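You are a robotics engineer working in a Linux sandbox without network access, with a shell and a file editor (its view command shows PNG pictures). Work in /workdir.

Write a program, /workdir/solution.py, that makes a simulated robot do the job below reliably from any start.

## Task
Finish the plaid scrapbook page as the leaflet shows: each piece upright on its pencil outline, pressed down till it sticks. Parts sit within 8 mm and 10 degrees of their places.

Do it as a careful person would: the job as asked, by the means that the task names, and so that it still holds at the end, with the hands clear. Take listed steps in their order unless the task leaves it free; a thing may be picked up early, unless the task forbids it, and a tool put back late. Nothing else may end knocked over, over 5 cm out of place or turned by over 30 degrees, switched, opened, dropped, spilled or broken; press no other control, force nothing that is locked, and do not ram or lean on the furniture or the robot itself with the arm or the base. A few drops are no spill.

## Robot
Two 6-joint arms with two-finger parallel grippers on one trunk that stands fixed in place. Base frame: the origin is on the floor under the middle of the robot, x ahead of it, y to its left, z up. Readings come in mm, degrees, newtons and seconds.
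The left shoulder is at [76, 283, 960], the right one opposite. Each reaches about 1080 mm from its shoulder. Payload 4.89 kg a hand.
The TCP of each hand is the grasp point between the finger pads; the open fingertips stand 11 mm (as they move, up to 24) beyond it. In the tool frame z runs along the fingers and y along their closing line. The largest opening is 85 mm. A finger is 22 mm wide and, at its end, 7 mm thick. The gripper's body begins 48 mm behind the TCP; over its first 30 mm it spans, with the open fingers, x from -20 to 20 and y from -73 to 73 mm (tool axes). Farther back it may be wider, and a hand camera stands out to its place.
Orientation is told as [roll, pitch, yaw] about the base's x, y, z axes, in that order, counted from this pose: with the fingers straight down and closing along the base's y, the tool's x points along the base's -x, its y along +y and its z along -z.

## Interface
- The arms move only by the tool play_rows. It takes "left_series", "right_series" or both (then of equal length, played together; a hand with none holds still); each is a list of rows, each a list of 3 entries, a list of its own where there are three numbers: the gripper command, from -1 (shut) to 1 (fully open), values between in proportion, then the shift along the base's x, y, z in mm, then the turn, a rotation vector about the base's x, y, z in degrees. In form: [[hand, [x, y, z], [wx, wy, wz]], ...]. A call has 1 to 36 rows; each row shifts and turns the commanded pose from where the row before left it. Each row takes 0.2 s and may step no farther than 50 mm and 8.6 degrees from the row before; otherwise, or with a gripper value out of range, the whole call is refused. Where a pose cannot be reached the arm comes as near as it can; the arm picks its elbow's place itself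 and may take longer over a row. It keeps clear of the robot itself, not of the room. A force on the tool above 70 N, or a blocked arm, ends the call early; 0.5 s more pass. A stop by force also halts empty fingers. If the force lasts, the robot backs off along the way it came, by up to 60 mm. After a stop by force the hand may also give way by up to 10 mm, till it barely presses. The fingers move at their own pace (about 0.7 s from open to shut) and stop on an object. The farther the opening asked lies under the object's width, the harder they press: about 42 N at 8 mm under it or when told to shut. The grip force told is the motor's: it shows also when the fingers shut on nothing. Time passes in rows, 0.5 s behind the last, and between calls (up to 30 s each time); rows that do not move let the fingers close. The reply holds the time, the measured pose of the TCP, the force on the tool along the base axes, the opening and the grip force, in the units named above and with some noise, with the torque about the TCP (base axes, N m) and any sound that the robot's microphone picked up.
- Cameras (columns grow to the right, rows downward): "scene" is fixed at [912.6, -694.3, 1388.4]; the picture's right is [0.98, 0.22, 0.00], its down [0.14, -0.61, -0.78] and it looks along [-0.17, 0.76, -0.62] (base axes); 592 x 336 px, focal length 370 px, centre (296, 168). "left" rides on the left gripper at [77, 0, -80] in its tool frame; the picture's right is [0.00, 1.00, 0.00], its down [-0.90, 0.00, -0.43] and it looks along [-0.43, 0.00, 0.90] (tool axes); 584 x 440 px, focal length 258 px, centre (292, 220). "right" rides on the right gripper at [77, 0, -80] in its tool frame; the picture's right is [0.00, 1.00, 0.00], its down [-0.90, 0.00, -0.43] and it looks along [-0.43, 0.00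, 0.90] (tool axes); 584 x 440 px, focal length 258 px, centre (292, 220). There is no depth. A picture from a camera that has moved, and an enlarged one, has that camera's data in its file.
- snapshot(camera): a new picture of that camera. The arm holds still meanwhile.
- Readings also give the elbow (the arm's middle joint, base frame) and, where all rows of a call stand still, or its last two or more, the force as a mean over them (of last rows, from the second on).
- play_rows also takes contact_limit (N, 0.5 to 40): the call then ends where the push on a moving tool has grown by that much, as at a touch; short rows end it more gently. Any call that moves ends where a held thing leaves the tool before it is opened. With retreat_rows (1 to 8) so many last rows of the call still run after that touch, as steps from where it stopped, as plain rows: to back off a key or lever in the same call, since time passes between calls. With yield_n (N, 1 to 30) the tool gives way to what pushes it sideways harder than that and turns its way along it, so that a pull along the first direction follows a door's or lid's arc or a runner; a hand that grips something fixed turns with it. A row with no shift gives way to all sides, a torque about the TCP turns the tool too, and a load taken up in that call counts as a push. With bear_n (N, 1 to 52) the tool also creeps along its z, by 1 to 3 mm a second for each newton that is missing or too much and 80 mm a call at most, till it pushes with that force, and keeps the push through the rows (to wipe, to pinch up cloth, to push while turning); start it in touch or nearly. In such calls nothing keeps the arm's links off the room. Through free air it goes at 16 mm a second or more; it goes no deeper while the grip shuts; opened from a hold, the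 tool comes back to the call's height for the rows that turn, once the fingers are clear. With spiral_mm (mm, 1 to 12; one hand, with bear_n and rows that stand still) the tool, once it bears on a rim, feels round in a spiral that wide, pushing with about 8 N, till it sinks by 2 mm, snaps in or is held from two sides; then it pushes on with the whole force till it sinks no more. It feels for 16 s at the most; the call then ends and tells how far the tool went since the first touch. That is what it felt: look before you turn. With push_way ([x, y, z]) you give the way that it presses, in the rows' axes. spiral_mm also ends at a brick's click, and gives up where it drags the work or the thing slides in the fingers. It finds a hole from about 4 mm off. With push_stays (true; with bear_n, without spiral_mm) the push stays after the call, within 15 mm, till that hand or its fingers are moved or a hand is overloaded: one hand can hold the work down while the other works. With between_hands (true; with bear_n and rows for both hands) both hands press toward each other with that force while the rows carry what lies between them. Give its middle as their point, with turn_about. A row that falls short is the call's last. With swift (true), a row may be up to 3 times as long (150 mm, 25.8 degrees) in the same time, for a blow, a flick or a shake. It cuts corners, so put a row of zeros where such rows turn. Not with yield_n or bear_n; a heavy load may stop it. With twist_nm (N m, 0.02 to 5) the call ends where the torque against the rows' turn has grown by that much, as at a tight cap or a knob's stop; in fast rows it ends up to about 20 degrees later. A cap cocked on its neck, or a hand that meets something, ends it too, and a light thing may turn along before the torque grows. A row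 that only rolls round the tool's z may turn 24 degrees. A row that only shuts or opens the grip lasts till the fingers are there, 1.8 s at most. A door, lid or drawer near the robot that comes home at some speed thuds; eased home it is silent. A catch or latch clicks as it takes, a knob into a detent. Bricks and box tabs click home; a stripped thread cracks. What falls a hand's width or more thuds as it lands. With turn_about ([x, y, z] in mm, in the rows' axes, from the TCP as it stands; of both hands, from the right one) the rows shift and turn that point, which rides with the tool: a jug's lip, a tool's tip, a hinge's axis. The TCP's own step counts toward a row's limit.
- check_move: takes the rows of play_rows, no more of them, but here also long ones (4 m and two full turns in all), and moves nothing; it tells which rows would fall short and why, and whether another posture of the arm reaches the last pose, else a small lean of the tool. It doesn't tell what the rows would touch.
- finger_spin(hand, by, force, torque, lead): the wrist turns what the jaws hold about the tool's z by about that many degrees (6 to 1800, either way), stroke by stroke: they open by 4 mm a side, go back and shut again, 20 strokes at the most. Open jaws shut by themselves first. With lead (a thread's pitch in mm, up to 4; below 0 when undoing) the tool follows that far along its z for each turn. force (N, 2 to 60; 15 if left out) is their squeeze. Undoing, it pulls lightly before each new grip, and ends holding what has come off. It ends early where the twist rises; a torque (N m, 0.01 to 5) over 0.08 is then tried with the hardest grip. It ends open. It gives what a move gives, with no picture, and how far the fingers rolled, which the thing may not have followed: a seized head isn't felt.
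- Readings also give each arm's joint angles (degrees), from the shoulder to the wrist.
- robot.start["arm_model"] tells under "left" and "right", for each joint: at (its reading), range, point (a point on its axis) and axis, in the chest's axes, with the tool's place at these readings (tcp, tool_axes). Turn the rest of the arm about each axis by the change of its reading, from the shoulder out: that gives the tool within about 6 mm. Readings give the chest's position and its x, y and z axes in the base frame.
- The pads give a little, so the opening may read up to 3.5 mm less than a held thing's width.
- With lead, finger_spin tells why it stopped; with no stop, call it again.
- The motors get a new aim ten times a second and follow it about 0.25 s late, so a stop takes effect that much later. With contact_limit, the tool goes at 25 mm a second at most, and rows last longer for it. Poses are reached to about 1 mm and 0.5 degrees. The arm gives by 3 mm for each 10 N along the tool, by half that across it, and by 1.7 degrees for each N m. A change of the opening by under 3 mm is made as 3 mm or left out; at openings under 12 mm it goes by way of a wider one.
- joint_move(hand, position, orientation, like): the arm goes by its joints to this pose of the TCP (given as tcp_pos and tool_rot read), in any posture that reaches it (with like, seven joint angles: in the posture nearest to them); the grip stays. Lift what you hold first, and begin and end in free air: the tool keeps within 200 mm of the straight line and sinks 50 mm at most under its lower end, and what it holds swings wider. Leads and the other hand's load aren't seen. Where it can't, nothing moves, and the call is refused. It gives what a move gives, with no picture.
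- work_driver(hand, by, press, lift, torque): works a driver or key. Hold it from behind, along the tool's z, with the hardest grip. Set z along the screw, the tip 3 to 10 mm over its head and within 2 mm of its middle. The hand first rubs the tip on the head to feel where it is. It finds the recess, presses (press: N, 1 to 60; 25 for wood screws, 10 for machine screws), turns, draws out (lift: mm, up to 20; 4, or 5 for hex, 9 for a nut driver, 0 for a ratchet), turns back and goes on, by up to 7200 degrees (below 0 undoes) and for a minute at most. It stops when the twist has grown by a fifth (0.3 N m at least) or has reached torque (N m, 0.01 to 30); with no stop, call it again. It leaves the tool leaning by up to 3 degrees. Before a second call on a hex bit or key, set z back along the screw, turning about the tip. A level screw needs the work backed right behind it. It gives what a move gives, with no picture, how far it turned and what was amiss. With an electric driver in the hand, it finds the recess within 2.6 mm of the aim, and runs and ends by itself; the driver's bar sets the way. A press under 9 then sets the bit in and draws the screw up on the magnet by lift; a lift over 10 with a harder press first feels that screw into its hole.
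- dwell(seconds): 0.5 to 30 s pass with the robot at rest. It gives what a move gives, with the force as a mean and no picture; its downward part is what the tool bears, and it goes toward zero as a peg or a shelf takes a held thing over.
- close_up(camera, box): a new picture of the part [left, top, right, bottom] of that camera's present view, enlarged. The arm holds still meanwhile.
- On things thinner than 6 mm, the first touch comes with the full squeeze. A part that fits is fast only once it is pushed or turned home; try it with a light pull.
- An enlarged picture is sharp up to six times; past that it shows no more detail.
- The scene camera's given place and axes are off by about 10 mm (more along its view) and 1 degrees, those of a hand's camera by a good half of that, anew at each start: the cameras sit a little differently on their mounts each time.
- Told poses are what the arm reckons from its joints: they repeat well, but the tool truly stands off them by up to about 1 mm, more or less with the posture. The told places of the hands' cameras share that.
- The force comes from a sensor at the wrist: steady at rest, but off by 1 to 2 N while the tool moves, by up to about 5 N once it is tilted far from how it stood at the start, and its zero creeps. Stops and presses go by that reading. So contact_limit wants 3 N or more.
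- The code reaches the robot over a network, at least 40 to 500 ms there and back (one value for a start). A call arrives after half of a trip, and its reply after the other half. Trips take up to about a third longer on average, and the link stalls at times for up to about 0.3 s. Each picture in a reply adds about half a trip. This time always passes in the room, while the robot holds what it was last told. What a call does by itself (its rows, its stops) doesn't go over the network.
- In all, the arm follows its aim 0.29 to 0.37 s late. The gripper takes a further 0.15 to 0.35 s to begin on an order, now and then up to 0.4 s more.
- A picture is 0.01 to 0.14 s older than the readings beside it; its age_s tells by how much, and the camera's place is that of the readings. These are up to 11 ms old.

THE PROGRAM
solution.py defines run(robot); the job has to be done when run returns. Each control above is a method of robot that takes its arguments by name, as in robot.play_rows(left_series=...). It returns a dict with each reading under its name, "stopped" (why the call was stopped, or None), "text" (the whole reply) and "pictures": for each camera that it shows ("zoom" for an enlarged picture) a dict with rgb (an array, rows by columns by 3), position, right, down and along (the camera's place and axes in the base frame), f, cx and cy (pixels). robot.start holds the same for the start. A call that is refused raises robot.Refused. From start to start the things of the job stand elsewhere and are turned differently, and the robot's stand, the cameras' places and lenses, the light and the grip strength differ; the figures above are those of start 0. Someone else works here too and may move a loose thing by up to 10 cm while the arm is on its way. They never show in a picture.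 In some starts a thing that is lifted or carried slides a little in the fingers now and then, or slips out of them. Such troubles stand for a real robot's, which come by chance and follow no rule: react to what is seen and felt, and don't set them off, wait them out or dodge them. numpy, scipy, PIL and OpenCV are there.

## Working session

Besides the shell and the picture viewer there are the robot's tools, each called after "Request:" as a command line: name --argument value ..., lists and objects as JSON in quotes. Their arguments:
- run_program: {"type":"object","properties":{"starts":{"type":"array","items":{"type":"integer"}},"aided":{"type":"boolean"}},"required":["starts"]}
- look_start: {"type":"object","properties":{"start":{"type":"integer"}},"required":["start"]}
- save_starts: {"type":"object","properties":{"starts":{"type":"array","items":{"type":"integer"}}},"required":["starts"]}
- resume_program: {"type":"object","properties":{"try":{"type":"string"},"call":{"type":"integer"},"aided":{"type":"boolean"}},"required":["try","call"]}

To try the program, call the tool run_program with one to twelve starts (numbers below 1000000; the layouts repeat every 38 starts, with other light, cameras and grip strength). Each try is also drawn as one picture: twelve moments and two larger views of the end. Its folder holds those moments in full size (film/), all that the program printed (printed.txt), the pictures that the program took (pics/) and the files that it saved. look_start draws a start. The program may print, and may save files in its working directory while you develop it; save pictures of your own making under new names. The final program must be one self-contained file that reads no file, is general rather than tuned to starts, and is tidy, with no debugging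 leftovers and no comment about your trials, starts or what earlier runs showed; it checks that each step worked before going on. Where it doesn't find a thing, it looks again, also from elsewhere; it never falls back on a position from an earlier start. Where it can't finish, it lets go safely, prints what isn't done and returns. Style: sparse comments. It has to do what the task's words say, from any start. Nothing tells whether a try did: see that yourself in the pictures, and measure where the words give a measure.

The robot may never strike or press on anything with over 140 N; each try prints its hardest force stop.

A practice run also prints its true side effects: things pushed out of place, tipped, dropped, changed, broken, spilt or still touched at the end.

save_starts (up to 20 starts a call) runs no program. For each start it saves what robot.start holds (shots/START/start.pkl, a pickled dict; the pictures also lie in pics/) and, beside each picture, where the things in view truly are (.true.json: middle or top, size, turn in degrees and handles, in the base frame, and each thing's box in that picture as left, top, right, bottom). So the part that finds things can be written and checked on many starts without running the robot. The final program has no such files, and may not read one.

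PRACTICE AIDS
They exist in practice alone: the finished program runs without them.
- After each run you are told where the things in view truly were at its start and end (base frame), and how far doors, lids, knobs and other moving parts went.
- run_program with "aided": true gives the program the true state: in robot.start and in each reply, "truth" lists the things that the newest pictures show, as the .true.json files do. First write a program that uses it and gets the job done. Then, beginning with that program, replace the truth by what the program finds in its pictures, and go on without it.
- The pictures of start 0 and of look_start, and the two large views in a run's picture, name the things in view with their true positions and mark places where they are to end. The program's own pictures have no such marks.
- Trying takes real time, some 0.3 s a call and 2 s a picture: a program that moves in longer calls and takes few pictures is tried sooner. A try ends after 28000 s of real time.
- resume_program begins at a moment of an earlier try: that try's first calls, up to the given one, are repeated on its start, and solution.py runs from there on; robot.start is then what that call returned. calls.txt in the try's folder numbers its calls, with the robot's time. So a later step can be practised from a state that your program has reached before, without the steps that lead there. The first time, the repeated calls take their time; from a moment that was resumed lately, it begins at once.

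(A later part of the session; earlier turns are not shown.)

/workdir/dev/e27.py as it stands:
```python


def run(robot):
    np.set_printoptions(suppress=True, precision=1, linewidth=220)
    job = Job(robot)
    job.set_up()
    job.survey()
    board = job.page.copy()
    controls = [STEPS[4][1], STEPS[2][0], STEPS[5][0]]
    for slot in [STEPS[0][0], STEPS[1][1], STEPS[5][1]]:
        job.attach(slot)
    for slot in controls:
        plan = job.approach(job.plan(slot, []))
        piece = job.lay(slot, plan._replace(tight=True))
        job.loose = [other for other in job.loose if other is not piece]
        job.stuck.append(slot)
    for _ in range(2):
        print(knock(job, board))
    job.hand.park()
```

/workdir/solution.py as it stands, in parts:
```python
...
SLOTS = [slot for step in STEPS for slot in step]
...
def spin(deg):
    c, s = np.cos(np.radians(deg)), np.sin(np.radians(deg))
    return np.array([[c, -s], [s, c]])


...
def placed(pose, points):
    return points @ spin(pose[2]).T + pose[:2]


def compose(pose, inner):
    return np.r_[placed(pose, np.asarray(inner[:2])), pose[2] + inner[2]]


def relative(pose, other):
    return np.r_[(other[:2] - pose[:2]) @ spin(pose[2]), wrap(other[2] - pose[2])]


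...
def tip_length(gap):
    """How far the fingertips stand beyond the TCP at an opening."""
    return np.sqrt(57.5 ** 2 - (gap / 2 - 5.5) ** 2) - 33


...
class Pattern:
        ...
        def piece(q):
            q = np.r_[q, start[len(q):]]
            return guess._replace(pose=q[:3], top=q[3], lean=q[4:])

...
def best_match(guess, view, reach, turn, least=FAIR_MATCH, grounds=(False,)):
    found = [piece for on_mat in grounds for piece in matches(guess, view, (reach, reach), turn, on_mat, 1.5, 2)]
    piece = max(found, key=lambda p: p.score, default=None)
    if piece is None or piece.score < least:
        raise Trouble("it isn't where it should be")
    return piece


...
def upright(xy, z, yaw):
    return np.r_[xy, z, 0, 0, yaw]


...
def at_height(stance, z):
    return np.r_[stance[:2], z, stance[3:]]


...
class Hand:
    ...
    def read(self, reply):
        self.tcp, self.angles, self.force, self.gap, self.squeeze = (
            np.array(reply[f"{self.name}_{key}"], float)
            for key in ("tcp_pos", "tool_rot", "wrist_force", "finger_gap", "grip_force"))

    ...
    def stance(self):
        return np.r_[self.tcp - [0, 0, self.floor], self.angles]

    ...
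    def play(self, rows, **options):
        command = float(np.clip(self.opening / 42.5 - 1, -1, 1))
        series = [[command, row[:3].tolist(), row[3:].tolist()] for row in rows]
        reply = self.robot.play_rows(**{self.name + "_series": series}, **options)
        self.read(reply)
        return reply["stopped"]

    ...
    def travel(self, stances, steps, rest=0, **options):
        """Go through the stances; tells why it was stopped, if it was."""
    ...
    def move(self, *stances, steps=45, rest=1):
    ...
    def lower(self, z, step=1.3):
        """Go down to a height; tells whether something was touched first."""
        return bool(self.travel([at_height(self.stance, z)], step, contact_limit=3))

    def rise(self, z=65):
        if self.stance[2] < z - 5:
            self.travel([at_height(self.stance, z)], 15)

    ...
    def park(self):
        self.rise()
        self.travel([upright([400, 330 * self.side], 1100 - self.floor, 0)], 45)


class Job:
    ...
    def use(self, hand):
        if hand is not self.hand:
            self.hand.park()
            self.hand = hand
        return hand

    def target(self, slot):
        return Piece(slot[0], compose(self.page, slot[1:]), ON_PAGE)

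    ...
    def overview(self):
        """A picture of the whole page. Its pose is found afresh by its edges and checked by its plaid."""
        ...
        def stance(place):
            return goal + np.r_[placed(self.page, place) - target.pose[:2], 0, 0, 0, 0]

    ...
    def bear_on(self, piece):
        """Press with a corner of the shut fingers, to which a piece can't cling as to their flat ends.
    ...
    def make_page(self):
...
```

Request:
run_program --starts '[602]'

```text
start 602: the program ran to its end; ended at 339 s after 150 calls; force stops 0; side effects: none; picture: runs/075_start602/film.png
truly, at the start (base frame, mm): chipboard bauble middle [601.0, 184.0, 755.0], turned -45.0 degrees; striped ornament middle [527.0, 109.0, 755.0], turned -45.0 degrees; chipboard bell middle [453.0, 35.0, 755.0], turned -45.0 degrees; chipboard bow middle [647.0, 131.0, 755.0], turned -45.0 degrees; chipboard bow middle [576.0, 60.0, 755.0], turned -45.0 degrees; chipboard bow middle [505.0, -11.0, 755.0], turned -45.0 degrees; matted snapshot middle [509.0, 233.0, 755.0], turned -45.0 degrees; matted snapshot middle [407.0, 131.0, 755.0], turned -45.0 degrees; title banner middle [1008.0, -216.0, 755.0], turned -45.0 degrees; letter j tile middle [969.0, -304.0, 755.0], turned -45.0 degrees; letter u tile middle [877.0, -212.0, 755.0], turned -45.0 degrees; letter l tile middle [1015.0, -350.0, 755.0], turned -45.0 degrees; letter y tile middle [923.0, -258.0, 755.0], turned -45.0 degrees; date tag middle [824.0, -308.0, 755.0], turned -45.0 degrees; snowflake disc middle [891.0, -375.0, 755.0], turned -45.0 degrees; snowflake disc middle [939.0, -423.0, 755.0], turned -45.0 degrees
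truly, at the end (base frame, mm): chipboard bauble middle [601.0, 184.0, 755.0], turned -45.0 degrees; striped ornament middle [724.0, -179.0, 750.0], turned -46.0 degrees; chipboard bell middle [453.0, 35.0, 755.0], turned -45.0 degrees; chipboard bow middle [647.0, 131.0, 755.0], turned -45.0 degrees; chipboard bow middle [576.0, 60.0, 755.0], turned -45.0 degrees; chipboard bow middle [773.0, -63.0, 750.0], turned -46.0 degrees; matted snapshot middle [698.0, 53.0, 750.0], turned -41.0 degrees; matted snapshot middle [407.0, 131.0, 755.0], turned -45.0 degrees; title banner middle [1008.0, -216.0, 755.0], turned -45.0 degrees; letter j tile middle [969.0, -304.0, 755.0], turned -45.0 degrees; letter u tile middle [877.0, -212.0, 755.0], turned -45.0 degrees; letter l tile middle [646.0, -75.0, 750.0], turned -46.0 degrees; letter y tile middle [923.0, -258.0, 755.0], turned -45.0 degrees; date tag middle [577.0, -100.0, 750.0], turned -43.0 degrees; snowflake disc middle [639.0, -178.0, 750.0], turned -47.0 degrees; snowflake disc middle [939.0, -423.0, 755.0], turned -45.0 degrees
tips -1.7 page [-13.4  -3.4   1. ] loose ['bow [ 1.1  0.2 -0.2]'] rest<=0.9
tips -1.8 page [16.1 -5.2 -2.1] loose ['bow [-1.4  0.5  0.1]'] rest<=0.7
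```

```bash
cd /workdir; cat > dev/knock.py <<'EOF'


def positions(job):
    view = job.overview()
    out = {}
    for slot in job.stuck:
        try:
            out[slot] = relative(job.page, best_match(job.target(slot), view, 14, 25).pose)
        except Trouble:
            out[slot] = np.full(3, 999.)
    return out


def shove(job, board, side, swift):
    hand = job.hand
    now = relative(board, job.page)[0]
    start = upright(placed(board, np.array([side * 222, 55])), 80, board[2] + 90)
    hand.opening = 0
    hand.move(start, at_height(start, tip_length(0) + 3), steps=(45, 12))
    hand.lower(tip_length(0) - 5, 1)
    hand.play([np.r_[0, 0, .8, 0, 0, 0], np.zeros(6)])
    along = -side * spin(board[2])[:, 0]
    stroke = 222 - 158 + 22
    if swift:
        hand.play([np.r_[along * stroke, 0, 0, 0, 0], np.zeros(6), np.zeros(6)], swift=True)
    else:
        hand.play([np.r_[along * stroke / 16, 0, 0, 0, 0]] * 16 + [np.zeros(6)])
    hand.travel([hand.stance - np.r_[along * 6, -2, 0, 0, 0], at_height(hand.stance - np.r_[along * 6, 0, 0, 0, 0], 90)], (4, 20))
    job.page = job.page + np.r_[spin(board[2])[:, 0] * (-side * 22 - now), 0]


def knock(job, board):
    job.use(job.right)
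    now = relative(board, job.page)[0]
    side = 1 if now > 0 else -1
    if abs(now) < 14:
        shove(job, board, -side, False)
    before, page = positions(job), job.page.copy()
    shove(job, board, side, True)
    after = positions(job)
    slid = {slot: after[slot] - before[slot] for slot in before}
    loose = [f"{slot[0]} {d.round(1)}" for slot, d in slid.items() if np.hypot(*d[:2]) > 1.3]
    rest = max([np.hypot(*d[:2]) for d in slid.values() if np.hypot(*d[:2]) <= 1.3] + [0])
    return f"page {relative(page, job.page).round(1)} loose {loose} rest<={rest:.1f}"
EOF
cat dev/sol_v9.py dev/knock.py dev/e27.py > solution.py
```

```text
(no output)
```

Request:
run_program --starts '[602]'

```text
start 602: the program ran to its end; ended at 362 s after 159 calls; force stops 0; side effects: none; picture: runs/076_start602/film.png
truly, at the start (base frame, mm): chipboard bauble middle [601.0, 184.0, 755.0], turned -45.0 degrees; striped ornament middle [527.0, 109.0, 755.0], turned -45.0 degrees; chipboard bell middle [453.0, 35.0, 755.0], turned -45.0 degrees; chipboard bow middle [647.0, 131.0, 755.0], turned -45.0 degrees; chipboard bow middle [576.0, 60.0, 755.0], turned -45.0 degrees; chipboard bow middle [505.0, -11.0, 755.0], turned -45.0 degrees; matted snapshot middle [509.0, 233.0, 755.0], turned -45.0 degrees; matted snapshot middle [407.0, 131.0, 755.0], turned -45.0 degrees; title banner middle [1008.0, -216.0, 755.0], turned -45.0 degrees; letter j tile middle [969.0, -304.0, 755.0], turned -45.0 degrees; letter u tile middle [877.0, -212.0, 755.0], turned -45.0 degrees; letter l tile middle [1015.0, -350.0, 755.0], turned -45.0 degrees; letter y tile middle [923.0, -258.0, 755.0], turned -45.0 degrees; date tag middle [824.0, -308.0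, 755.0], turned -45.0 degrees; snowflake disc middle [891.0, -375.0, 755.0], turned -45.0 degrees; snowflake disc middle [939.0, -423.0, 755.0], turned -45.0 degrees
truly, at the end (base frame, mm): chipboard bauble middle [601.0, 184.0, 755.0], turned -45.0 degrees; striped ornament middle [720.0, -202.0, 751.0], turned -47.0 degrees; chipboard bell middle [453.0, 35.0, 755.0], turned -45.0 degrees; chipboard bow middle [647.0, 131.0, 755.0], turned -45.0 degrees; chipboard bow middle [576.0, 60.0, 755.0], turned -45.0 degrees; chipboard bow middle [771.0, -83.0, 750.0], turned -46.0 degrees; matted snapshot middle [698.0, 31.0, 750.0], turned -42.0 degrees; matted snapshot middle [407.0, 131.0, 755.0], turned -45.0 degrees; title banner middle [1008.0, -216.0, 755.0], turned -45.0 degrees; letter j tile middle [969.0, -304.0, 755.0], turned -45.0 degrees; letter u tile middle [877.0, -212.0, 755.0], turned -45.0 degrees; letter l tile middle [646.0, -95.0, 750.0], turned -47.0 degrees; letter y tile middle [923.0, -258.0, 755.0], turned -45.0 degrees; date tag middle [575.0, -119.0, 750.0], turned -44.0 degrees; snowflake disc middle [636.0, -198.0, 751.0], turned -47.0 degrees; snowflake disc middle [939.0, -423.0, 755.0], turned -45.0 degrees
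page [-13.8  -5.5   1.5] loose ['letter L [ 1.6  0.9 -0.3]', 'bow [ 2.5  0.7 -0.7]', 'tag [ 1.1  0.8 -0. ]'] rest<=0.2
page [ 30.  -11.   -3.6] loose ['letter L [-2.1  0.6  0.5]', 'bow [-4.7  1.8  1.2]'] rest<=1.2
```

```bash
cd /workdir; python3 - <<'EOF'
s=open('dev/knock.py').read()
s=s.replace("np.array([side * 222, 55])","np.array([side * 222, 55 if relative(board, job.page)[1] > 3 else -28 if side > 0 else -42])")
s=s.replace("1.3","0.6")
open('dev/knock.py','w').write(s)
EOF
cat > dev/e28.py <<'EOF'


def run(robot):
    np.set_printoptions(suppress=True, precision=1, linewidth=220)
    job = Job(robot)
    job.make_page()
    board = job.page.copy()
    home = next(piece for piece in job.homes if piece.kind == "banner")
    board = compose(home.pose, [-299.3, -107.9, 0])
    board[2] = -45
    print("job", knock(job, board))
    travel = Hand.travel

    def vertical_first(self, stances, steps, rest=0, **options):
        if np.ndim(steps) == 0 and steps == 14:
            stances = [at_height(self.stance, self.stance[2] + 14), *stances]
        return travel(self, stances, steps, rest, **options)

    for cycle in range(4):
        Hand.travel = vertical_first if cycle % 2 else travel
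        hand = job.hand
        hand.opening = 0
        hand.move(upright(job.page[:2], 100, job.page[2] + (90, 180, 0, 90)[cycle]))
        for slot in SLOTS:
            try:
                job.bear_on(job.target(slot))
            except Trouble as trouble:
                print(slot[0], trouble)
                hand.rise(100)
        print("vertical" if cycle % 2 else "axis", knock(job, board))
    job.hand.park()
EOF
cat dev/sol_v9.py dev/knock.py dev/e28.py > solution.py
```

```text
(no output)
```

Request:
run_program --starts '[602,702,700,600,712,713,714,715,716,717]'

```text
start 602: the program ran to its end; ended at 1520 s after 651 calls; force stops 0; side effects: none; picture: runs/077_start602/film.png
truly, at the start (base frame, mm): chipboard bauble middle [601.0, 184.0, 755.0], turned -45.0 degrees; striped ornament middle [527.0, 109.0, 755.0], turned -45.0 degrees; chipboard bell middle [453.0, 35.0, 755.0], turned -45.0 degrees; chipboard bow middle [647.0, 131.0, 755.0], turned -45.0 degrees; chipboard bow middle [576.0, 60.0, 755.0], turned -45.0 degrees; chipboard bow middle [505.0, -11.0, 755.0], turned -45.0 degrees; matted snapshot middle [509.0, 233.0, 755.0], turned -45.0 degrees; matted snapshot middle [407.0, 131.0, 755.0], turned -45.0 degrees; title banner middle [1008.0, -216.0, 755.0], turned -45.0 degrees; letter j tile middle [969.0, -304.0, 755.0], turned -45.0 degrees; letter u tile middle [877.0, -212.0, 755.0], turned -45.0 degrees; letter l tile middle [1015.0, -350.0, 755.0], turned -45.0 degrees; letter y tile middle [923.0, -258.0, 755.0], turned -45.0 degrees; date tag middle [824.0, -308.0, 755.0], turned -45.0 degrees; snowflake disc middle [891.0, -375.0, 755.0], turned -45.0 degrees; snowflake disc middle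 [939.0, -423.0, 755.0], turned -45.0 degrees
truly, at the end (base frame, mm): chipboard bauble middle [751.0, -97.0, 750.0], turned -43.0 degrees; striped ornament middle [746.0, -177.0, 751.0], turned -43.0 degrees; chipboard bell middle [820.0, -166.0, 751.0], turned -43.0 degrees; chipboard bow middle [786.0, -59.0, 751.0], turned -43.0 degrees; chipboard bow middle [781.0, -139.0, 750.0], turned -42.0 degrees; chipboard bow middle [849.0, -130.0, 751.0], turned -39.0 degrees; matted snapshot middle [707.0, 54.0, 751.0], turned -38.0 degrees; matted snapshot middle [754.0, 1.0, 751.0], turned -47.0 degrees; title banner middle [679.0, -30.0, 751.0], turned -43.0 degrees; letter j tile middle [608.0, -27.0, 751.0], turned -43.0 degrees; letter u tile middle [635.0, -52.0, 751.0], turned -43.0 degrees; letter l tile middle [662.0, -77.0, 751.0], turned -43.0 degrees; letter y tile middle [689.0, -102.0, 751.0], turned -42.0 degrees; date tag middle [594.0, -105.0, 751.0], turned -40.0 degrees; snowflake disc middle [660.0, -179.0, 751.0], turned -43.0 degrees; snowflake disc middle [738.0, -251.0, 751.0], turned -43.0 degrees
job page [-11.3   4.4   0.6] loose [] rest<=0.2
axis page [-12.1  -1.8   0.8] loose ['bow [-4.5 -0.3  4.2]'] rest<=0.2
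vertical page [17.7  1.8  1.3] loose [] rest<=0.2
axis page [-16.   -1.4   0.7] loose [] rest<=0.2
vertical page [16.  -2.5 -0.8] loose [] rest<=0.2

start 702: the program crashed; ended at 1358 s after 562 calls; force stops 0; side effects: none; picture: runs/077_start702/film.png
truly, at the start (base frame, mm): chipboard bauble middle [601.0, 325.0, 755.0], turned -45.0 degrees; striped ornament middle [527.0, 251.0, 755.0], turned -45.0 degrees; chipboard bell middle [453.0, 177.0, 755.0], turned -45.0 degrees; chipboard bow middle [647.0, 272.0, 755.0], turned -45.0 degrees; chipboard bow middle [576.0, 201.0, 755.0], turned -45.0 degrees; chipboard bow middle [505.0, 131.0, 755.0], turned -45.0 degrees; matted snapshot middle [509.0, 375.0, 755.0], turned -45.0 degrees; matted snapshot middle [407.0, 272.0, 755.0], turned -45.0 degrees; title banner middle [1008.0, -74.0, 755.0], turned -45.0 degrees; letter j tile middle [969.0, -163.0, 755.0], turned -45.0 degrees; letter u tile middle [877.0, -71.0, 755.0], turned -45.0 degrees; letter l tile middle [1015.0, -209.0, 755.0], turned -45.0 degrees; letter y tile middle [923.0, -117.0, 755.0], turned -45.0 degrees; date tag middle [824.0, -166.0, 755.0], turned -45.0 degrees; snowflake disc middle [891.0, -233.0, 755.0], turned -45.0 degrees; snowflake disc middle [939.0, -281.0, 755.0], turned -45.0 degrees
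truly, at the end (base frame, mm): chipboard bauble middle [742.0, 54.0, 750.0], turned -45.0 degrees; striped ornament middle [737.0, -25.0, 751.0], turned -44.0 degrees; chipboard bell middle [811.0, -18.0, 751.0], turned -44.0 degrees; chipboard bow middle [780.0, 91.0, 750.0], turned -45.0 degrees; chipboard bow middle [772.0, 11.0, 750.0], turned -44.0 degrees; chipboard bow middle [844.0, 16.0, 751.0], turned -45.0 degrees; matted snapshot middle [705.0, 206.0, 751.0], turned -40.0 degrees; matted snapshot middle [749.0, 151.0, 751.0], turned -49.0 degrees; title banner middle [674.0, 124.0, 751.0], turned -45.0 degrees; letter j tile middle [607.0, 125.0, 751.0], turned -47.0 degrees; letter u tile middle [630.0, 103.0, 750.0], turned -45.0 degrees; date tag middle [586.0, 50.0, 751.0], turned -42.0 degrees; snowflake disc middle [726.0, -99.0, 751.0], turned -45.0 degrees; plaid layout middle [723.0, 64.0, 747.0], turned -45.0 degrees; project board middle [718.0, 60.0, 746.0], turned -45.0 degrees; leaflet middle [1009.0, 225.0, 873.0], turned -52.0 degrees
job page [-14.5   0.1   0.2] loose ['bow [ 879.1  948.  1000.7]', 'letter J [-3.3  0.5 -1.5]'] rest<=0.4
axis page [20.3 -0.4  0. ] loose ['bow [ -879.8  -950.7 -1012.4]'] rest<=0.3
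vertical page [-12.    3.8  -0. ] loose ['bow [ 879.3  949.3 1005.6]'] rest<=0.3
Traceback (most recent call last):
  File "solution.py", line 1241, in run
    print("vertical" if cycle % 2 else "axis", knock(job, board))
                                               ~~~~~^^^^^^^^^^^^
  File "solution.py", line 1204, in knock
    shove(job, board, -side, False)
    ~~~~~^^^^^^^^^^^^^^^^^^^^^^^^^^
  File "solution.py", line 1186, in shove
    hand.move(start, at_height(start, tip_length(0) + 3), steps=(45, 12))
    ~~~~~~~~~^^^^^^^^^^^^^^^^^^^^^^^^^^^^^^^^^^^^^^^^^^^^^^^^^^^^^^^^^^^^
  File "solution.py", line 686, in move
    raise Trouble(f"the {self.name} hand didn't get where it was sent")
<run_path>.Trouble: the right hand didn't get where it was sent

start 700: the program ran to its end; ended at 1398 s after 653 calls; force stops 0; side effects: none; picture: runs/077_start700/film.png
truly, at the start (base frame, mm): chipboard bauble middle [601.0, 184.0, 755.0], turned -45.0 degrees; striped ornament middle [527.0, 109.0, 755.0], turned -45.0 degrees; chipboard bell middle [453.0, 35.0, 755.0], turned -45.0 degrees; chipboard bow middle [647.0, 131.0, 755.0], turned -45.0 degrees; chipboard bow middle [576.0, 60.0, 755.0], turned -45.0 degrees; chipboard bow middle [505.0, -11.0, 755.0], turned -45.0 degrees; matted snapshot middle [509.0, 233.0, 755.0], turned -45.0 degrees; matted snapshot middle [407.0, 131.0, 755.0], turned -45.0 degrees; title banner middle [1008.0, -216.0, 755.0], turned -45.0 degrees; letter j tile middle [969.0, -304.0, 755.0], turned -45.0 degrees; letter u tile middle [877.0, -212.0, 755.0], turned -45.0 degrees; letter l tile middle [1015.0, -350.0, 755.0], turned -45.0 degrees; letter y tile middle [923.0, -258.0, 755.0], turned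 -45.0 degrees; date tag middle [824.0, -308.0, 755.0], turned -45.0 degrees; snowflake disc middle [891.0, -375.0, 755.0], turned -45.0 degrees; snowflake disc middle [939.0, -423.0, 755.0], turned -45.0 degrees
truly, at the end (base frame, mm): chipboard bauble middle [739.0, -83.0, 751.0], turned -41.0 degrees; striped ornament middle [734.0, -163.0, 750.0], turned -42.0 degrees; chipboard bell middle [809.0, -151.0, 750.0], turned -42.0 degrees; chipboard bow middle [773.0, -45.0, 751.0], turned -42.0 degrees; chipboard bow middle [768.0, -124.0, 750.0], turned -41.0 degrees; chipboard bow middle [841.0, -115.0, 750.0], turned -42.0 degrees; matted snapshot middle [691.0, 68.0, 750.0], turned -36.0 degrees; matted snapshot middle [738.0, 14.0, 750.0], turned -46.0 degrees; title banner middle [665.0, -16.0, 751.0], turned -42.0 degrees; letter j tile middle [593.0, -14.0, 750.0], turned -42.0 degrees; letter u tile middle [621.0, -39.0, 751.0], turned -42.0 degrees; letter l tile middle [649.0, -64.0, 750.0], turned -42.0 degrees; letter y tile middle [676.0, -88.0, 751.0], turned -41.0 degrees; date tag middle [582.0, -95.0, 751.0], turned -39.0 degrees; snowflake disc middle [649.0, -167.0, 751.0], turned -41.0 degrees; snowflake disc middle [728.0, -237.0, 751.0], turned -42.0 degrees
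job page [-17.9  -2.4   1.2] loose [] rest<=0.3
axis page [18.6 -3.2 -1.3] loose [] rest<=0.2
vertical page [-4.9  0.9 -0.1] loose [] rest<=0.3
axis page [-7.   1.5 -0.3] loose [] rest<=0.2
vertical page [-17.6  -0.8   1.1] loose [] rest<=0.2

start 600: the program ran to its end; ended at 1462 s after 644 calls; force stops 0; side effects: none; picture: runs/077_start600/film.png
truly, at the start (base frame, mm): chipboard bauble middle [566.0, 290.0, 755.0], turned -45.0 degrees; striped ornament middle [492.0, 216.0, 755.0], turned -45.0 degrees; chipboard bell middle [417.0, 141.0, 755.0], turned -45.0 degrees; chipboard bow middle [611.0, 237.0, 755.0], turned -45.0 degrees; chipboard bow middle [541.0, 166.0, 755.0], turned -45.0 degrees; chipboard bow middle [470.0, 95.0, 755.0], turned -45.0 degrees; matted snapshot middle [474.0, 339.0, 755.0], turned -45.0 degrees; matted snapshot middle [371.0, 237.0, 755.0], turned -45.0 degrees; title banner middle [972.0, -110.0, 755.0], turned -45.0 degrees; letter j tile middle [933.0, -198.0, 755.0], turned -45.0 degrees; letter u tile middle [841.0, -106.0, 755.0], turned -45.0 degrees; letter l tile middle [979.0, -244.0, 755.0], turned -45.0 degrees; letter y tile middle [887.0, -152.0, 755.0], turned -45.0 degrees; date tag middle [788.0, -202.0, 755.0], turned -45.0 degrees; snowflake disc middle [856.0, -269.0, 755.0], turned -45.0 degrees; snowflake disc middle [904.0, -317.0, 755.0], turned -45.0 degrees
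truly, at the end (base frame, mm): chipboard bauble middle [712.0, 18.0, 751.0], turned -44.0 degrees; striped ornament middle [704.0, -62.0, 751.0], turned -44.0 degrees; chipboard bell middle [777.0, -50.0, 751.0], turned -47.0 degrees; chipboard bow middle [747.0, 55.0, 750.0], turned -44.0 degrees; chipboard bow middle [740.0, -25.0, 750.0], turned -44.0 degrees; chipboard bow middle [804.0, -13.0, 750.0], turned -40.0 degrees; matted snapshot middle [670.0, 170.0, 751.0], turned -39.0 degrees; matted snapshot middle [715.0, 115.0, 751.0], turned -48.0 degrees; title banner middle [641.0, 87.0, 751.0], turned -44.0 degrees; letter j tile middle [569.0, 91.0, 751.0], turned -45.0 degrees; letter u tile middle [596.0, 66.0, 751.0], turned -44.0 degrees; letter l tile middle [623.0, 40.0, 750.0], turned -45.0 degrees; letter y tile middle [649.0, 15.0, 751.0], turned -44.0 degrees; date tag middle [553.0, 12.0, 751.0], turned -41.0 degrees; snowflake disc middle [619.0, -63.0, 751.0], turned -44.0 degrees; snowflake disc middle [695.0, -137.0, 751.0], turned -44.0 degrees
job page [24.4  0.7  0.6] loose ['bell [-1.5 -0.1  0.7]'] rest<=0.2
axis page [-22.2   1.3  -0.5] loose ['bell [-1.1  0.1 -1.2]'] rest<=0.2
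vertical page [23.1  1.3  0.6] loose [] rest<=0.2
axis page [-8.8  1.9  0.1] loose [] rest<=0.2
vertical page [-6.7  0.1  0.4] loose ['bow [-9.9 -1.3  4.7]'] rest<=0.4

start 712: the program ran to its end; ended at 1557 s after 650 calls; force stops 0; side effects: none; picture: runs/077_start712/film.png
truly, at the start (base frame, mm): chipboard bauble middle [566.0, 219.0, 755.0], turned -45.0 degrees; striped ornament middle [492.0, 145.0, 755.0], turned -45.0 degrees; chipboard bell middle [417.0, 71.0, 755.0], turned -45.0 degrees; chipboard bow middle [611.0, 166.0, 755.0], turned -45.0 degrees; chipboard bow middle [541.0, 95.0, 755.0], turned -45.0 degrees; chipboard bow middle [470.0, 25.0, 755.0], turned -45.0 degrees; matted snapshot middle [474.0, 269.0, 755.0], turned -45.0 degrees; title banner middle [972.0, -180.0, 755.0], turned -45.0 degrees; letter j tile middle [933.0, -269.0, 755.0], turned -45.0 degrees; letter u tile middle [841.0, -177.0, 755.0], turned -45.0 degrees; letter l tile middle [979.0, -315.0, 755.0], turned -45.0 degrees; letter y tile middle [887.0, -223.0, 755.0], turned -45.0 degrees; date tag middle [788.0, -272.0, 755.0], turned -45.0 degrees; snowflake disc middle [856.0, -339.0, 755.0], turned -45.0 degrees; snowflake disc middle [904.0, -388.0, 755.0], turned -45.0 degrees; leaflet middle [939.0, 223.0, 873.0], turned -58.0 degrees
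truly, at the end (base frame, mm): chipboard bauble middle [709.0, -55.0, 751.0], turned -45.0 degrees; striped ornament middle [699.0, -134.0, 751.0], turned -46.0 degrees; chipboard bell middle [773.0, -124.0, 750.0], turned -50.0 degrees; chipboard bow middle [745.0, -18.0, 751.0], turned -46.0 degrees; chipboard bow middle [736.0, -97.0, 750.0], turned -45.0 degrees; chipboard bow middle [808.0, -94.0, 750.0], turned -45.0 degrees; matted snapshot middle [676.0, 96.0, 751.0], turned -37.0 degrees; matted snapshot middle [715.0, 42.0, 751.0], turned -50.0 degrees; title banner middle [639.0, 16.0, 751.0], turned -46.0 degrees; letter j tile middle [575.0, 17.0, 750.0], turned -46.0 degrees; letter u tile middle [595.0, -4.0, 751.0], turned -46.0 degrees; letter l tile middle [621.0, -31.0, 751.0], turned -45.0 degrees; letter y tile middle [647.0, -56.0, 751.0], turned -45.0 degrees; date tag middle [550.0, -56.0, 751.0], turned -43.0 degrees; snowflake disc middle [613.0, -134.0, 751.0], turned -46.0 degrees; snowflake disc middle [689.0, -209.0, 751.0], turned -46.0 degrees
job page [-14.3  -0.4  -0.1] loose ['bell [-3.   0.6 -3.7]'] rest<=0.2
axis page [15.8  1.   0.1] loose [] rest<=0.2
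vertical page [-6.7  2.6 -0.3] loose [] rest<=0.3
axis page [-11.8  -1.    0.8] loose ['tree snapshot [ 0.2  0.7 -0.6]'] rest<=0.2
vertical page [11.8 -1.2 -1. ] loose [] rest<=0.2

start 713: the program ran to its end; ended at 1389 s after 652 calls; force stops 0; side effects: none; picture: runs/077_start713/film.png
truly, at the start (base frame, mm): chipboard bauble middle [601.0, 184.0, 755.0], turned -45.0 degrees; striped ornament middle [527.0, 109.0, 755.0], turned -45.0 degrees; chipboard bell middle [453.0, 35.0, 755.0], turned -45.0 degrees; chipboard bow middle [647.0, 131.0, 755.0], turned -45.0 degrees; chipboard bow middle [576.0, 60.0, 755.0], turned -45.0 degrees; chipboard bow middle [505.0, -11.0, 755.0], turned -45.0 degrees; matted snapshot middle [509.0, 233.0, 755.0], turned -45.0 degrees; matted snapshot middle [407.0, 131.0, 755.0], turned -45.0 degrees; title banner middle [1008.0, -216.0, 755.0], turned -45.0 degrees; letter j tile middle [969.0, -304.0, 755.0], turned -45.0 degrees; letter u tile middle [877.0, -212.0, 755.0], turned -45.0 degrees; letter l tile middle [1015.0, -350.0, 755.0], turned -45.0 degrees; letter y tile middle [923.0, -258.0, 755.0], turned -45.0 degrees; date tag middle [824.0, -308.0, 755.0], turned -45.0 degrees; snowflake disc middle [891.0, -375.0, 755.0], turned -45.0 degrees; snowflake disc middle [939.0, -423.0, 755.0], turned -45.0 degrees
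truly, at the end (base frame, mm): chipboard bauble middle [746.0, -89.0, 751.0], turned -44.0 degrees; striped ornament middle [739.0, -170.0, 751.0], turned -44.0 degrees; chipboard bell middle [814.0, -160.0, 751.0], turned -44.0 degrees; chipboard bow middle [782.0, -53.0, 750.0], turned -44.0 degrees; chipboard bow middle [776.0, -131.0, 750.0], turned -45.0 degrees; chipboard bow middle [839.0, -118.0, 750.0], turned -40.0 degrees; matted snapshot middle [705.0, 61.0, 751.0], turned -39.0 degrees; matted snapshot middle [749.0, 7.0, 751.0], turned -48.0 degrees; title banner middle [675.0, -21.0, 751.0], turned -44.0 degrees; letter j tile middle [610.0, -23.0, 751.0], turned -44.0 degrees; letter u tile middle [632.0, -42.0, 751.0], turned -43.0 degrees; letter l tile middle [658.0, -68.0, 751.0], turned -44.0 degrees; letter y tile middle [685.0, -93.0, 751.0], turned -44.0 degrees; date tag middle [588.0, -96.0, 751.0], turned -41.0 degrees; snowflake disc middle [654.0, -171.0, 751.0], turned -44.0 degrees; snowflake disc middle [731.0, -245.0, 751.0], turned -44.0 degrees
job page [16.9  2.1  0.7] loose ['letter J [ 8.7 -0.3 -0.9]'] rest<=0.4
axis page [-8.3  2.2  0.2] loose [] rest<=0.5
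vertical page [18.3  1.  -0.2] loose [] rest<=0.2
axis page [-8.6 -0.4  0.3] loose ['bow [-10.1  -0.3   3.4]'] rest<=0.4
vertical page [-5.8 -0.4  0.2] loose ['bow [-2.6  0.1  0.4]'] rest<=0.4

start 714: the program ran to its end; ended at 1493 s after 686 calls; force stops 0; side effects: none; picture: runs/077_start714/film.png
truly, at the start (base frame, mm): chipboard bauble middle [566.0, 290.0, 755.0], turned -45.0 degrees; striped ornament middle [492.0, 216.0, 755.0], turned -45.0 degrees; chipboard bell middle [417.0, 141.0, 755.0], turned -45.0 degrees; chipboard bow middle [611.0, 237.0, 755.0], turned -45.0 degrees; chipboard bow middle [541.0, 166.0, 755.0], turned -45.0 degrees; chipboard bow middle [470.0, 95.0, 755.0], turned -45.0 degrees; matted snapshot middle [474.0, 339.0, 755.0], turned -45.0 degrees; matted snapshot middle [371.0, 237.0, 755.0], turned -45.0 degrees; title banner middle [972.0, -110.0, 755.0], turned -45.0 degrees; letter j tile middle [933.0, -198.0, 755.0], turned -45.0 degrees; letter u tile middle [841.0, -106.0, 755.0], turned -45.0 degrees; letter l tile middle [979.0, -244.0, 755.0], turned -45.0 degrees; letter y tile middle [887.0, -152.0, 755.0], turned -45.0 degrees; date tag middle [788.0, -202.0, 755.0], turned -45.0 degrees; snowflake disc middle [856.0, -269.0, 755.0], turned -45.0 degrees; snowflake disc middle [904.0, -317.0, 755.0], turned -45.0 degrees
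truly, at the end (base frame, mm): chipboard bauble middle [712.0, 12.0, 751.0], turned -44.0 degrees; striped ornament middle [706.0, -68.0, 751.0], turned -44.0 degrees; chipboard bell middle [780.0, -58.0, 750.0], turned -44.0 degrees; chipboard bow middle [747.0, 49.0, 751.0], turned -44.0 degrees; chipboard bow middle [741.0, -29.0, 750.0], turned -44.0 degrees; chipboard bow middle [812.0, -24.0, 751.0], turned -43.0 degrees; matted snapshot middle [669.0, 162.0, 750.0], turned -39.0 degrees; matted snapshot middle [715.0, 109.0, 750.0], turned -47.0 degrees; title banner middle [641.0, 80.0, 750.0], turned -43.0 degrees; letter j tile middle [576.0, 79.0, 750.0], turned -45.0 degrees; letter u tile middle [596.0, 58.0, 751.0], turned -43.0 degrees; letter l tile middle [623.0, 33.0, 751.0], turned -43.0 degrees; letter y tile middle [650.0, 8.0, 751.0], turned -44.0 degrees; date tag middle [554.0, 6.0, 751.0], turned -40.0 degrees; snowflake disc middle [620.0, -69.0, 751.0], turned -43.0 degrees; snowflake disc middle [697.0, -142.0, 751.0], turned -44.0 degrees
bow: the page has moved
letter L: it slipped out of the fingers
job page [24.9  2.8  1.2] loose [] rest<=0.4
axis page [-26.2   0.6  -0.3] loose [] rest<=0.4
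vertical page [25.9  1.1  0.9] loose [] rest<=0.4
axis page [-23.3   1.6   0.1] loose [] rest<=0.5
vertical page [15.   2.1  0.8] loose ['letter J [ 7.2 -0.2 -1.5]'] rest<=0.3

start 715: the program ran to its end; ended at 1420 s after 649 calls; force stops 0; side effects: none; picture: runs/077_start715/film.png
truly, at the start (base frame, mm): chipboard bauble middle [601.0, 254.0, 755.0], turned -45.0 degrees; striped ornament middle [527.0, 180.0, 755.0], turned -45.0 degrees; chipboard bell middle [453.0, 106.0, 755.0], turned -45.0 degrees; chipboard bow middle [647.0, 201.0, 755.0], turned -45.0 degrees; chipboard bow middle [576.0, 131.0, 755.0], turned -45.0 degrees; chipboard bow middle [505.0, 60.0, 755.0], turned -45.0 degrees; matted snapshot middle [509.0, 304.0, 755.0], turned -45.0 degrees; matted snapshot middle [407.0, 202.0, 755.0], turned -45.0 degrees; title banner middle [1008.0, -145.0, 755.0], turned -45.0 degrees; letter j tile middle [969.0, -233.0, 755.0], turned -45.0 degrees; letter u tile middle [877.0, -141.0, 755.0], turned -45.0 degrees; letter l tile middle [1015.0, -279.0, 755.0], turned -45.0 degrees; letter y tile middle [923.0, -187.0, 755.0], turned -45.0 degrees; date tag middle [824.0, -237.0, 755.0], turned -45.0 degrees; snowflake disc middle [891.0, -304.0, 755.0], turned -45.0 degrees; snowflake disc middle [939.0, -352.0, 755.0], turned -45.0 degrees
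truly, at the end (base frame, mm): chipboard bauble middle [745.0, -19.0, 751.0], turned -45.0 degrees; striped ornament middle [736.0, -98.0, 751.0], turned -45.0 degrees; chipboard bell middle [804.0, -83.0, 751.0], turned -54.0 degrees; chipboard bow middle [780.0, 18.0, 750.0], turned -45.0 degrees; chipboard bow middle [772.0, -61.0, 750.0], turned -46.0 degrees; chipboard bow middle [844.0, -58.0, 751.0], turned -45.0 degrees; matted snapshot middle [705.0, 133.0, 751.0], turned -40.0 degrees; matted snapshot middle [749.0, 77.0, 751.0], turned -49.0 degrees; title banner middle [674.0, 50.0, 751.0], turned -44.0 degrees; letter j tile middle [609.0, 50.0, 750.0], turned -45.0 degrees; letter u tile middle [630.0, 30.0, 750.0], turned -45.0 degrees; letter l tile middle [656.0, 4.0, 750.0], turned -45.0 degrees; letter y tile middle [682.0, -22.0, 751.0], turned -45.0 degrees; date tag middle [587.0, -22.0, 751.0], turned -42.0 degrees; snowflake disc middle [651.0, -99.0, 751.0], turned -46.0 degrees; snowflake disc middle [726.0, -173.0, 751.0], turned -45.0 degrees
job page [21.9  0.5  0.4] loose ['letter J [ 3.4 -0.2 -0.2]'] rest<=0.3
axis page [-8.6  0.6 -0.2] loose ['bell [-9.8  0.8 -9.2]'] rest<=0.3
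vertical page [-4.4  0.1  0. ] loose [] rest<=0.3
axis page [-5.7  1.  -0.3] loose [] rest<=0.2
vertical page [-3.7  0.7 -0.1] loose [] rest<=0.4

start 716: the program ran to its end; ended at 1454 s after 647 calls; force stops 0; side effects: none; picture: runs/077_start716/film.png
truly, at the start (base frame, mm): chipboard bauble middle [601.0, 184.0, 755.0], turned -45.0 degrees; striped ornament middle [527.0, 109.0, 755.0], turned -45.0 degrees; chipboard bell middle [453.0, 35.0, 755.0], turned -45.0 degrees; chipboard bow middle [647.0, 131.0, 755.0], turned -45.0 degrees; chipboard bow middle [576.0, 60.0, 755.0], turned -45.0 degrees; chipboard bow middle [505.0, -11.0, 755.0], turned -45.0 degrees; matted snapshot middle [509.0, 233.0, 755.0], turned -45.0 degrees; matted snapshot middle [407.0, 131.0, 755.0], turned -45.0 degrees; title banner middle [1008.0, -216.0, 755.0], turned -45.0 degrees; letter j tile middle [969.0, -304.0, 755.0], turned -45.0 degrees; letter u tile middle [877.0, -212.0, 755.0], turned -45.0 degrees; letter l tile middle [1015.0, -350.0, 755.0], turned -45.0 degrees; letter y tile middle [923.0, -258.0, 755.0], turned -45.0 degrees; date tag middle [824.0, -308.0, 755.0], turned -45.0 degrees; snowflake disc middle [891.0, -375.0, 755.0], turned -45.0 degrees; snowflake disc middle [939.0, -423.0, 755.0], turned -45.0 degrees
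truly, at the end (base frame, mm): chipboard bauble middle [748.0, -92.0, 751.0], turned -44.0 degrees; striped ornament middle [741.0, -171.0, 751.0], turned -44.0 degrees; chipboard bell middle [816.0, -162.0, 751.0], turned -44.0 degrees; chipboard bow middle [783.0, -55.0, 751.0], turned -44.0 degrees; chipboard bow middle [776.0, -134.0, 750.0], turned -45.0 degrees; chipboard bow middle [837.0, -119.0, 751.0], turned -39.0 degrees; matted snapshot middle [706.0, 60.0, 750.0], turned -39.0 degrees; matted snapshot middle [751.0, 5.0, 750.0], turned -48.0 degrees; title banner middle [676.0, -23.0, 751.0], turned -44.0 degrees; letter j tile middle [610.0, -24.0, 751.0], turned -45.0 degrees; letter u tile middle [632.0, -45.0, 751.0], turned -44.0 degrees; letter l tile middle [658.0, -70.0, 751.0], turned -44.0 degrees; letter y tile middle [685.0, -97.0, 751.0], turned -43.0 degrees; date tag middle [590.0, -99.0, 751.0], turned -41.0 degrees; snowflake disc middle [656.0, -173.0, 751.0], turned -44.0 degrees; snowflake disc middle [732.0, -245.0, 751.0], turned -44.0 degrees
job page [-18.5   2.6   0.1] loose [] rest<=0.2
axis page [18.4  1.   0.4] loose [] rest<=0.3
vertical page [-8.4 -0.7  0.4] loose ['bow [-14.7  -1.1   5.4]'] rest<=0.2
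axis page [-3.6 -0.   0.2] loose [] rest<=0.3
vertical page [-3.6 -0.5  0.2] loose [] rest<=0.2

start 717: the program ran to its end; ended at 1542 s after 674 calls; force stops 0; side effects: none; picture: runs/077_start717/film.png
truly, at the start (base frame, mm): chipboard bauble middle [566.0, 290.0, 755.0], turned -45.0 degrees; striped ornament middle [492.0, 216.0, 755.0], turned -45.0 degrees; chipboard bell middle [417.0, 141.0, 755.0], turned -45.0 degrees; chipboard bow middle [611.0, 237.0, 755.0], turned -45.0 degrees; chipboard bow middle [541.0, 166.0, 755.0], turned -45.0 degrees; chipboard bow middle [470.0, 95.0, 755.0], turned -45.0 degrees; matted snapshot middle [474.0, 339.0, 755.0], turned -45.0 degrees; matted snapshot middle [371.0, 237.0, 755.0], turned -45.0 degrees; title banner middle [972.0, -110.0, 755.0], turned -45.0 degrees; letter j tile middle [933.0, -198.0, 755.0], turned -45.0 degrees; letter u tile middle [841.0, -106.0, 755.0], turned -45.0 degrees; letter l tile middle [979.0, -244.0, 755.0], turned -45.0 degrees; letter y tile middle [887.0, -152.0, 755.0], turned -45.0 degrees; date tag middle [788.0, -202.0, 755.0], turned -45.0 degrees; snowflake disc middle [856.0, -269.0, 755.0], turned -45.0 degrees; snowflake disc middle [904.0, -317.0, 755.0], turned -45.0 degrees
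truly, at the end (base frame, mm): chipboard bauble middle [709.0, 17.0, 751.0], turned -45.0 degrees; striped ornament middle [701.0, -63.0, 751.0], turned -45.0 degrees; chipboard bell middle [776.0, -52.0, 751.0], turned -48.0 degrees; chipboard bow middle [746.0, 54.0, 751.0], turned -45.0 degrees; chipboard bow middle [737.0, -26.0, 750.0], turned -45.0 degrees; chipboard bow middle [810.0, -21.0, 750.0], turned -45.0 degrees; matted snapshot middle [670.0, 169.0, 750.0], turned -40.0 degrees; matted snapshot middle [713.0, 113.0, 751.0], turned -49.0 degrees; title banner middle [639.0, 86.0, 750.0], turned -45.0 degrees; letter j tile middle [570.0, 88.0, 750.0], turned -44.0 degrees; letter u tile middle [594.0, 66.0, 750.0], turned -44.0 degrees; letter l tile middle [621.0, 39.0, 751.0], turned -45.0 degrees; letter y tile middle [646.0, 14.0, 751.0], turned -44.0 degrees; date tag middle [552.0, 12.0, 750.0], turned -41.0 degrees; snowflake disc middle [615.0, -63.0, 751.0], turned -45.0 degrees; snowflake disc middle [691.0, -138.0, 751.0], turned -45.0 degrees
letter J: it slipped out of the fingers
job page [-21.3   0.7  -0.2] loose ['letter J [-0.9 -0.3  1.6]'] rest<=0.3
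axis page [22.9 -0.7 -0.1] loose [] rest<=0.3
vertical page [-19.3  -0.7  -0.1] loose [] rest<=0.2
axis page [19.8 -0.2 -0.1] loose ['bell [ 0.4  1.1 -0.7]'] rest<=0.2
vertical page [-9.3  2.6  0.4] loose [] rest<=0.3
```

```bash
cd /workdir; cp dev/sol_v9.py solution.py
```

```text
(no output)
```

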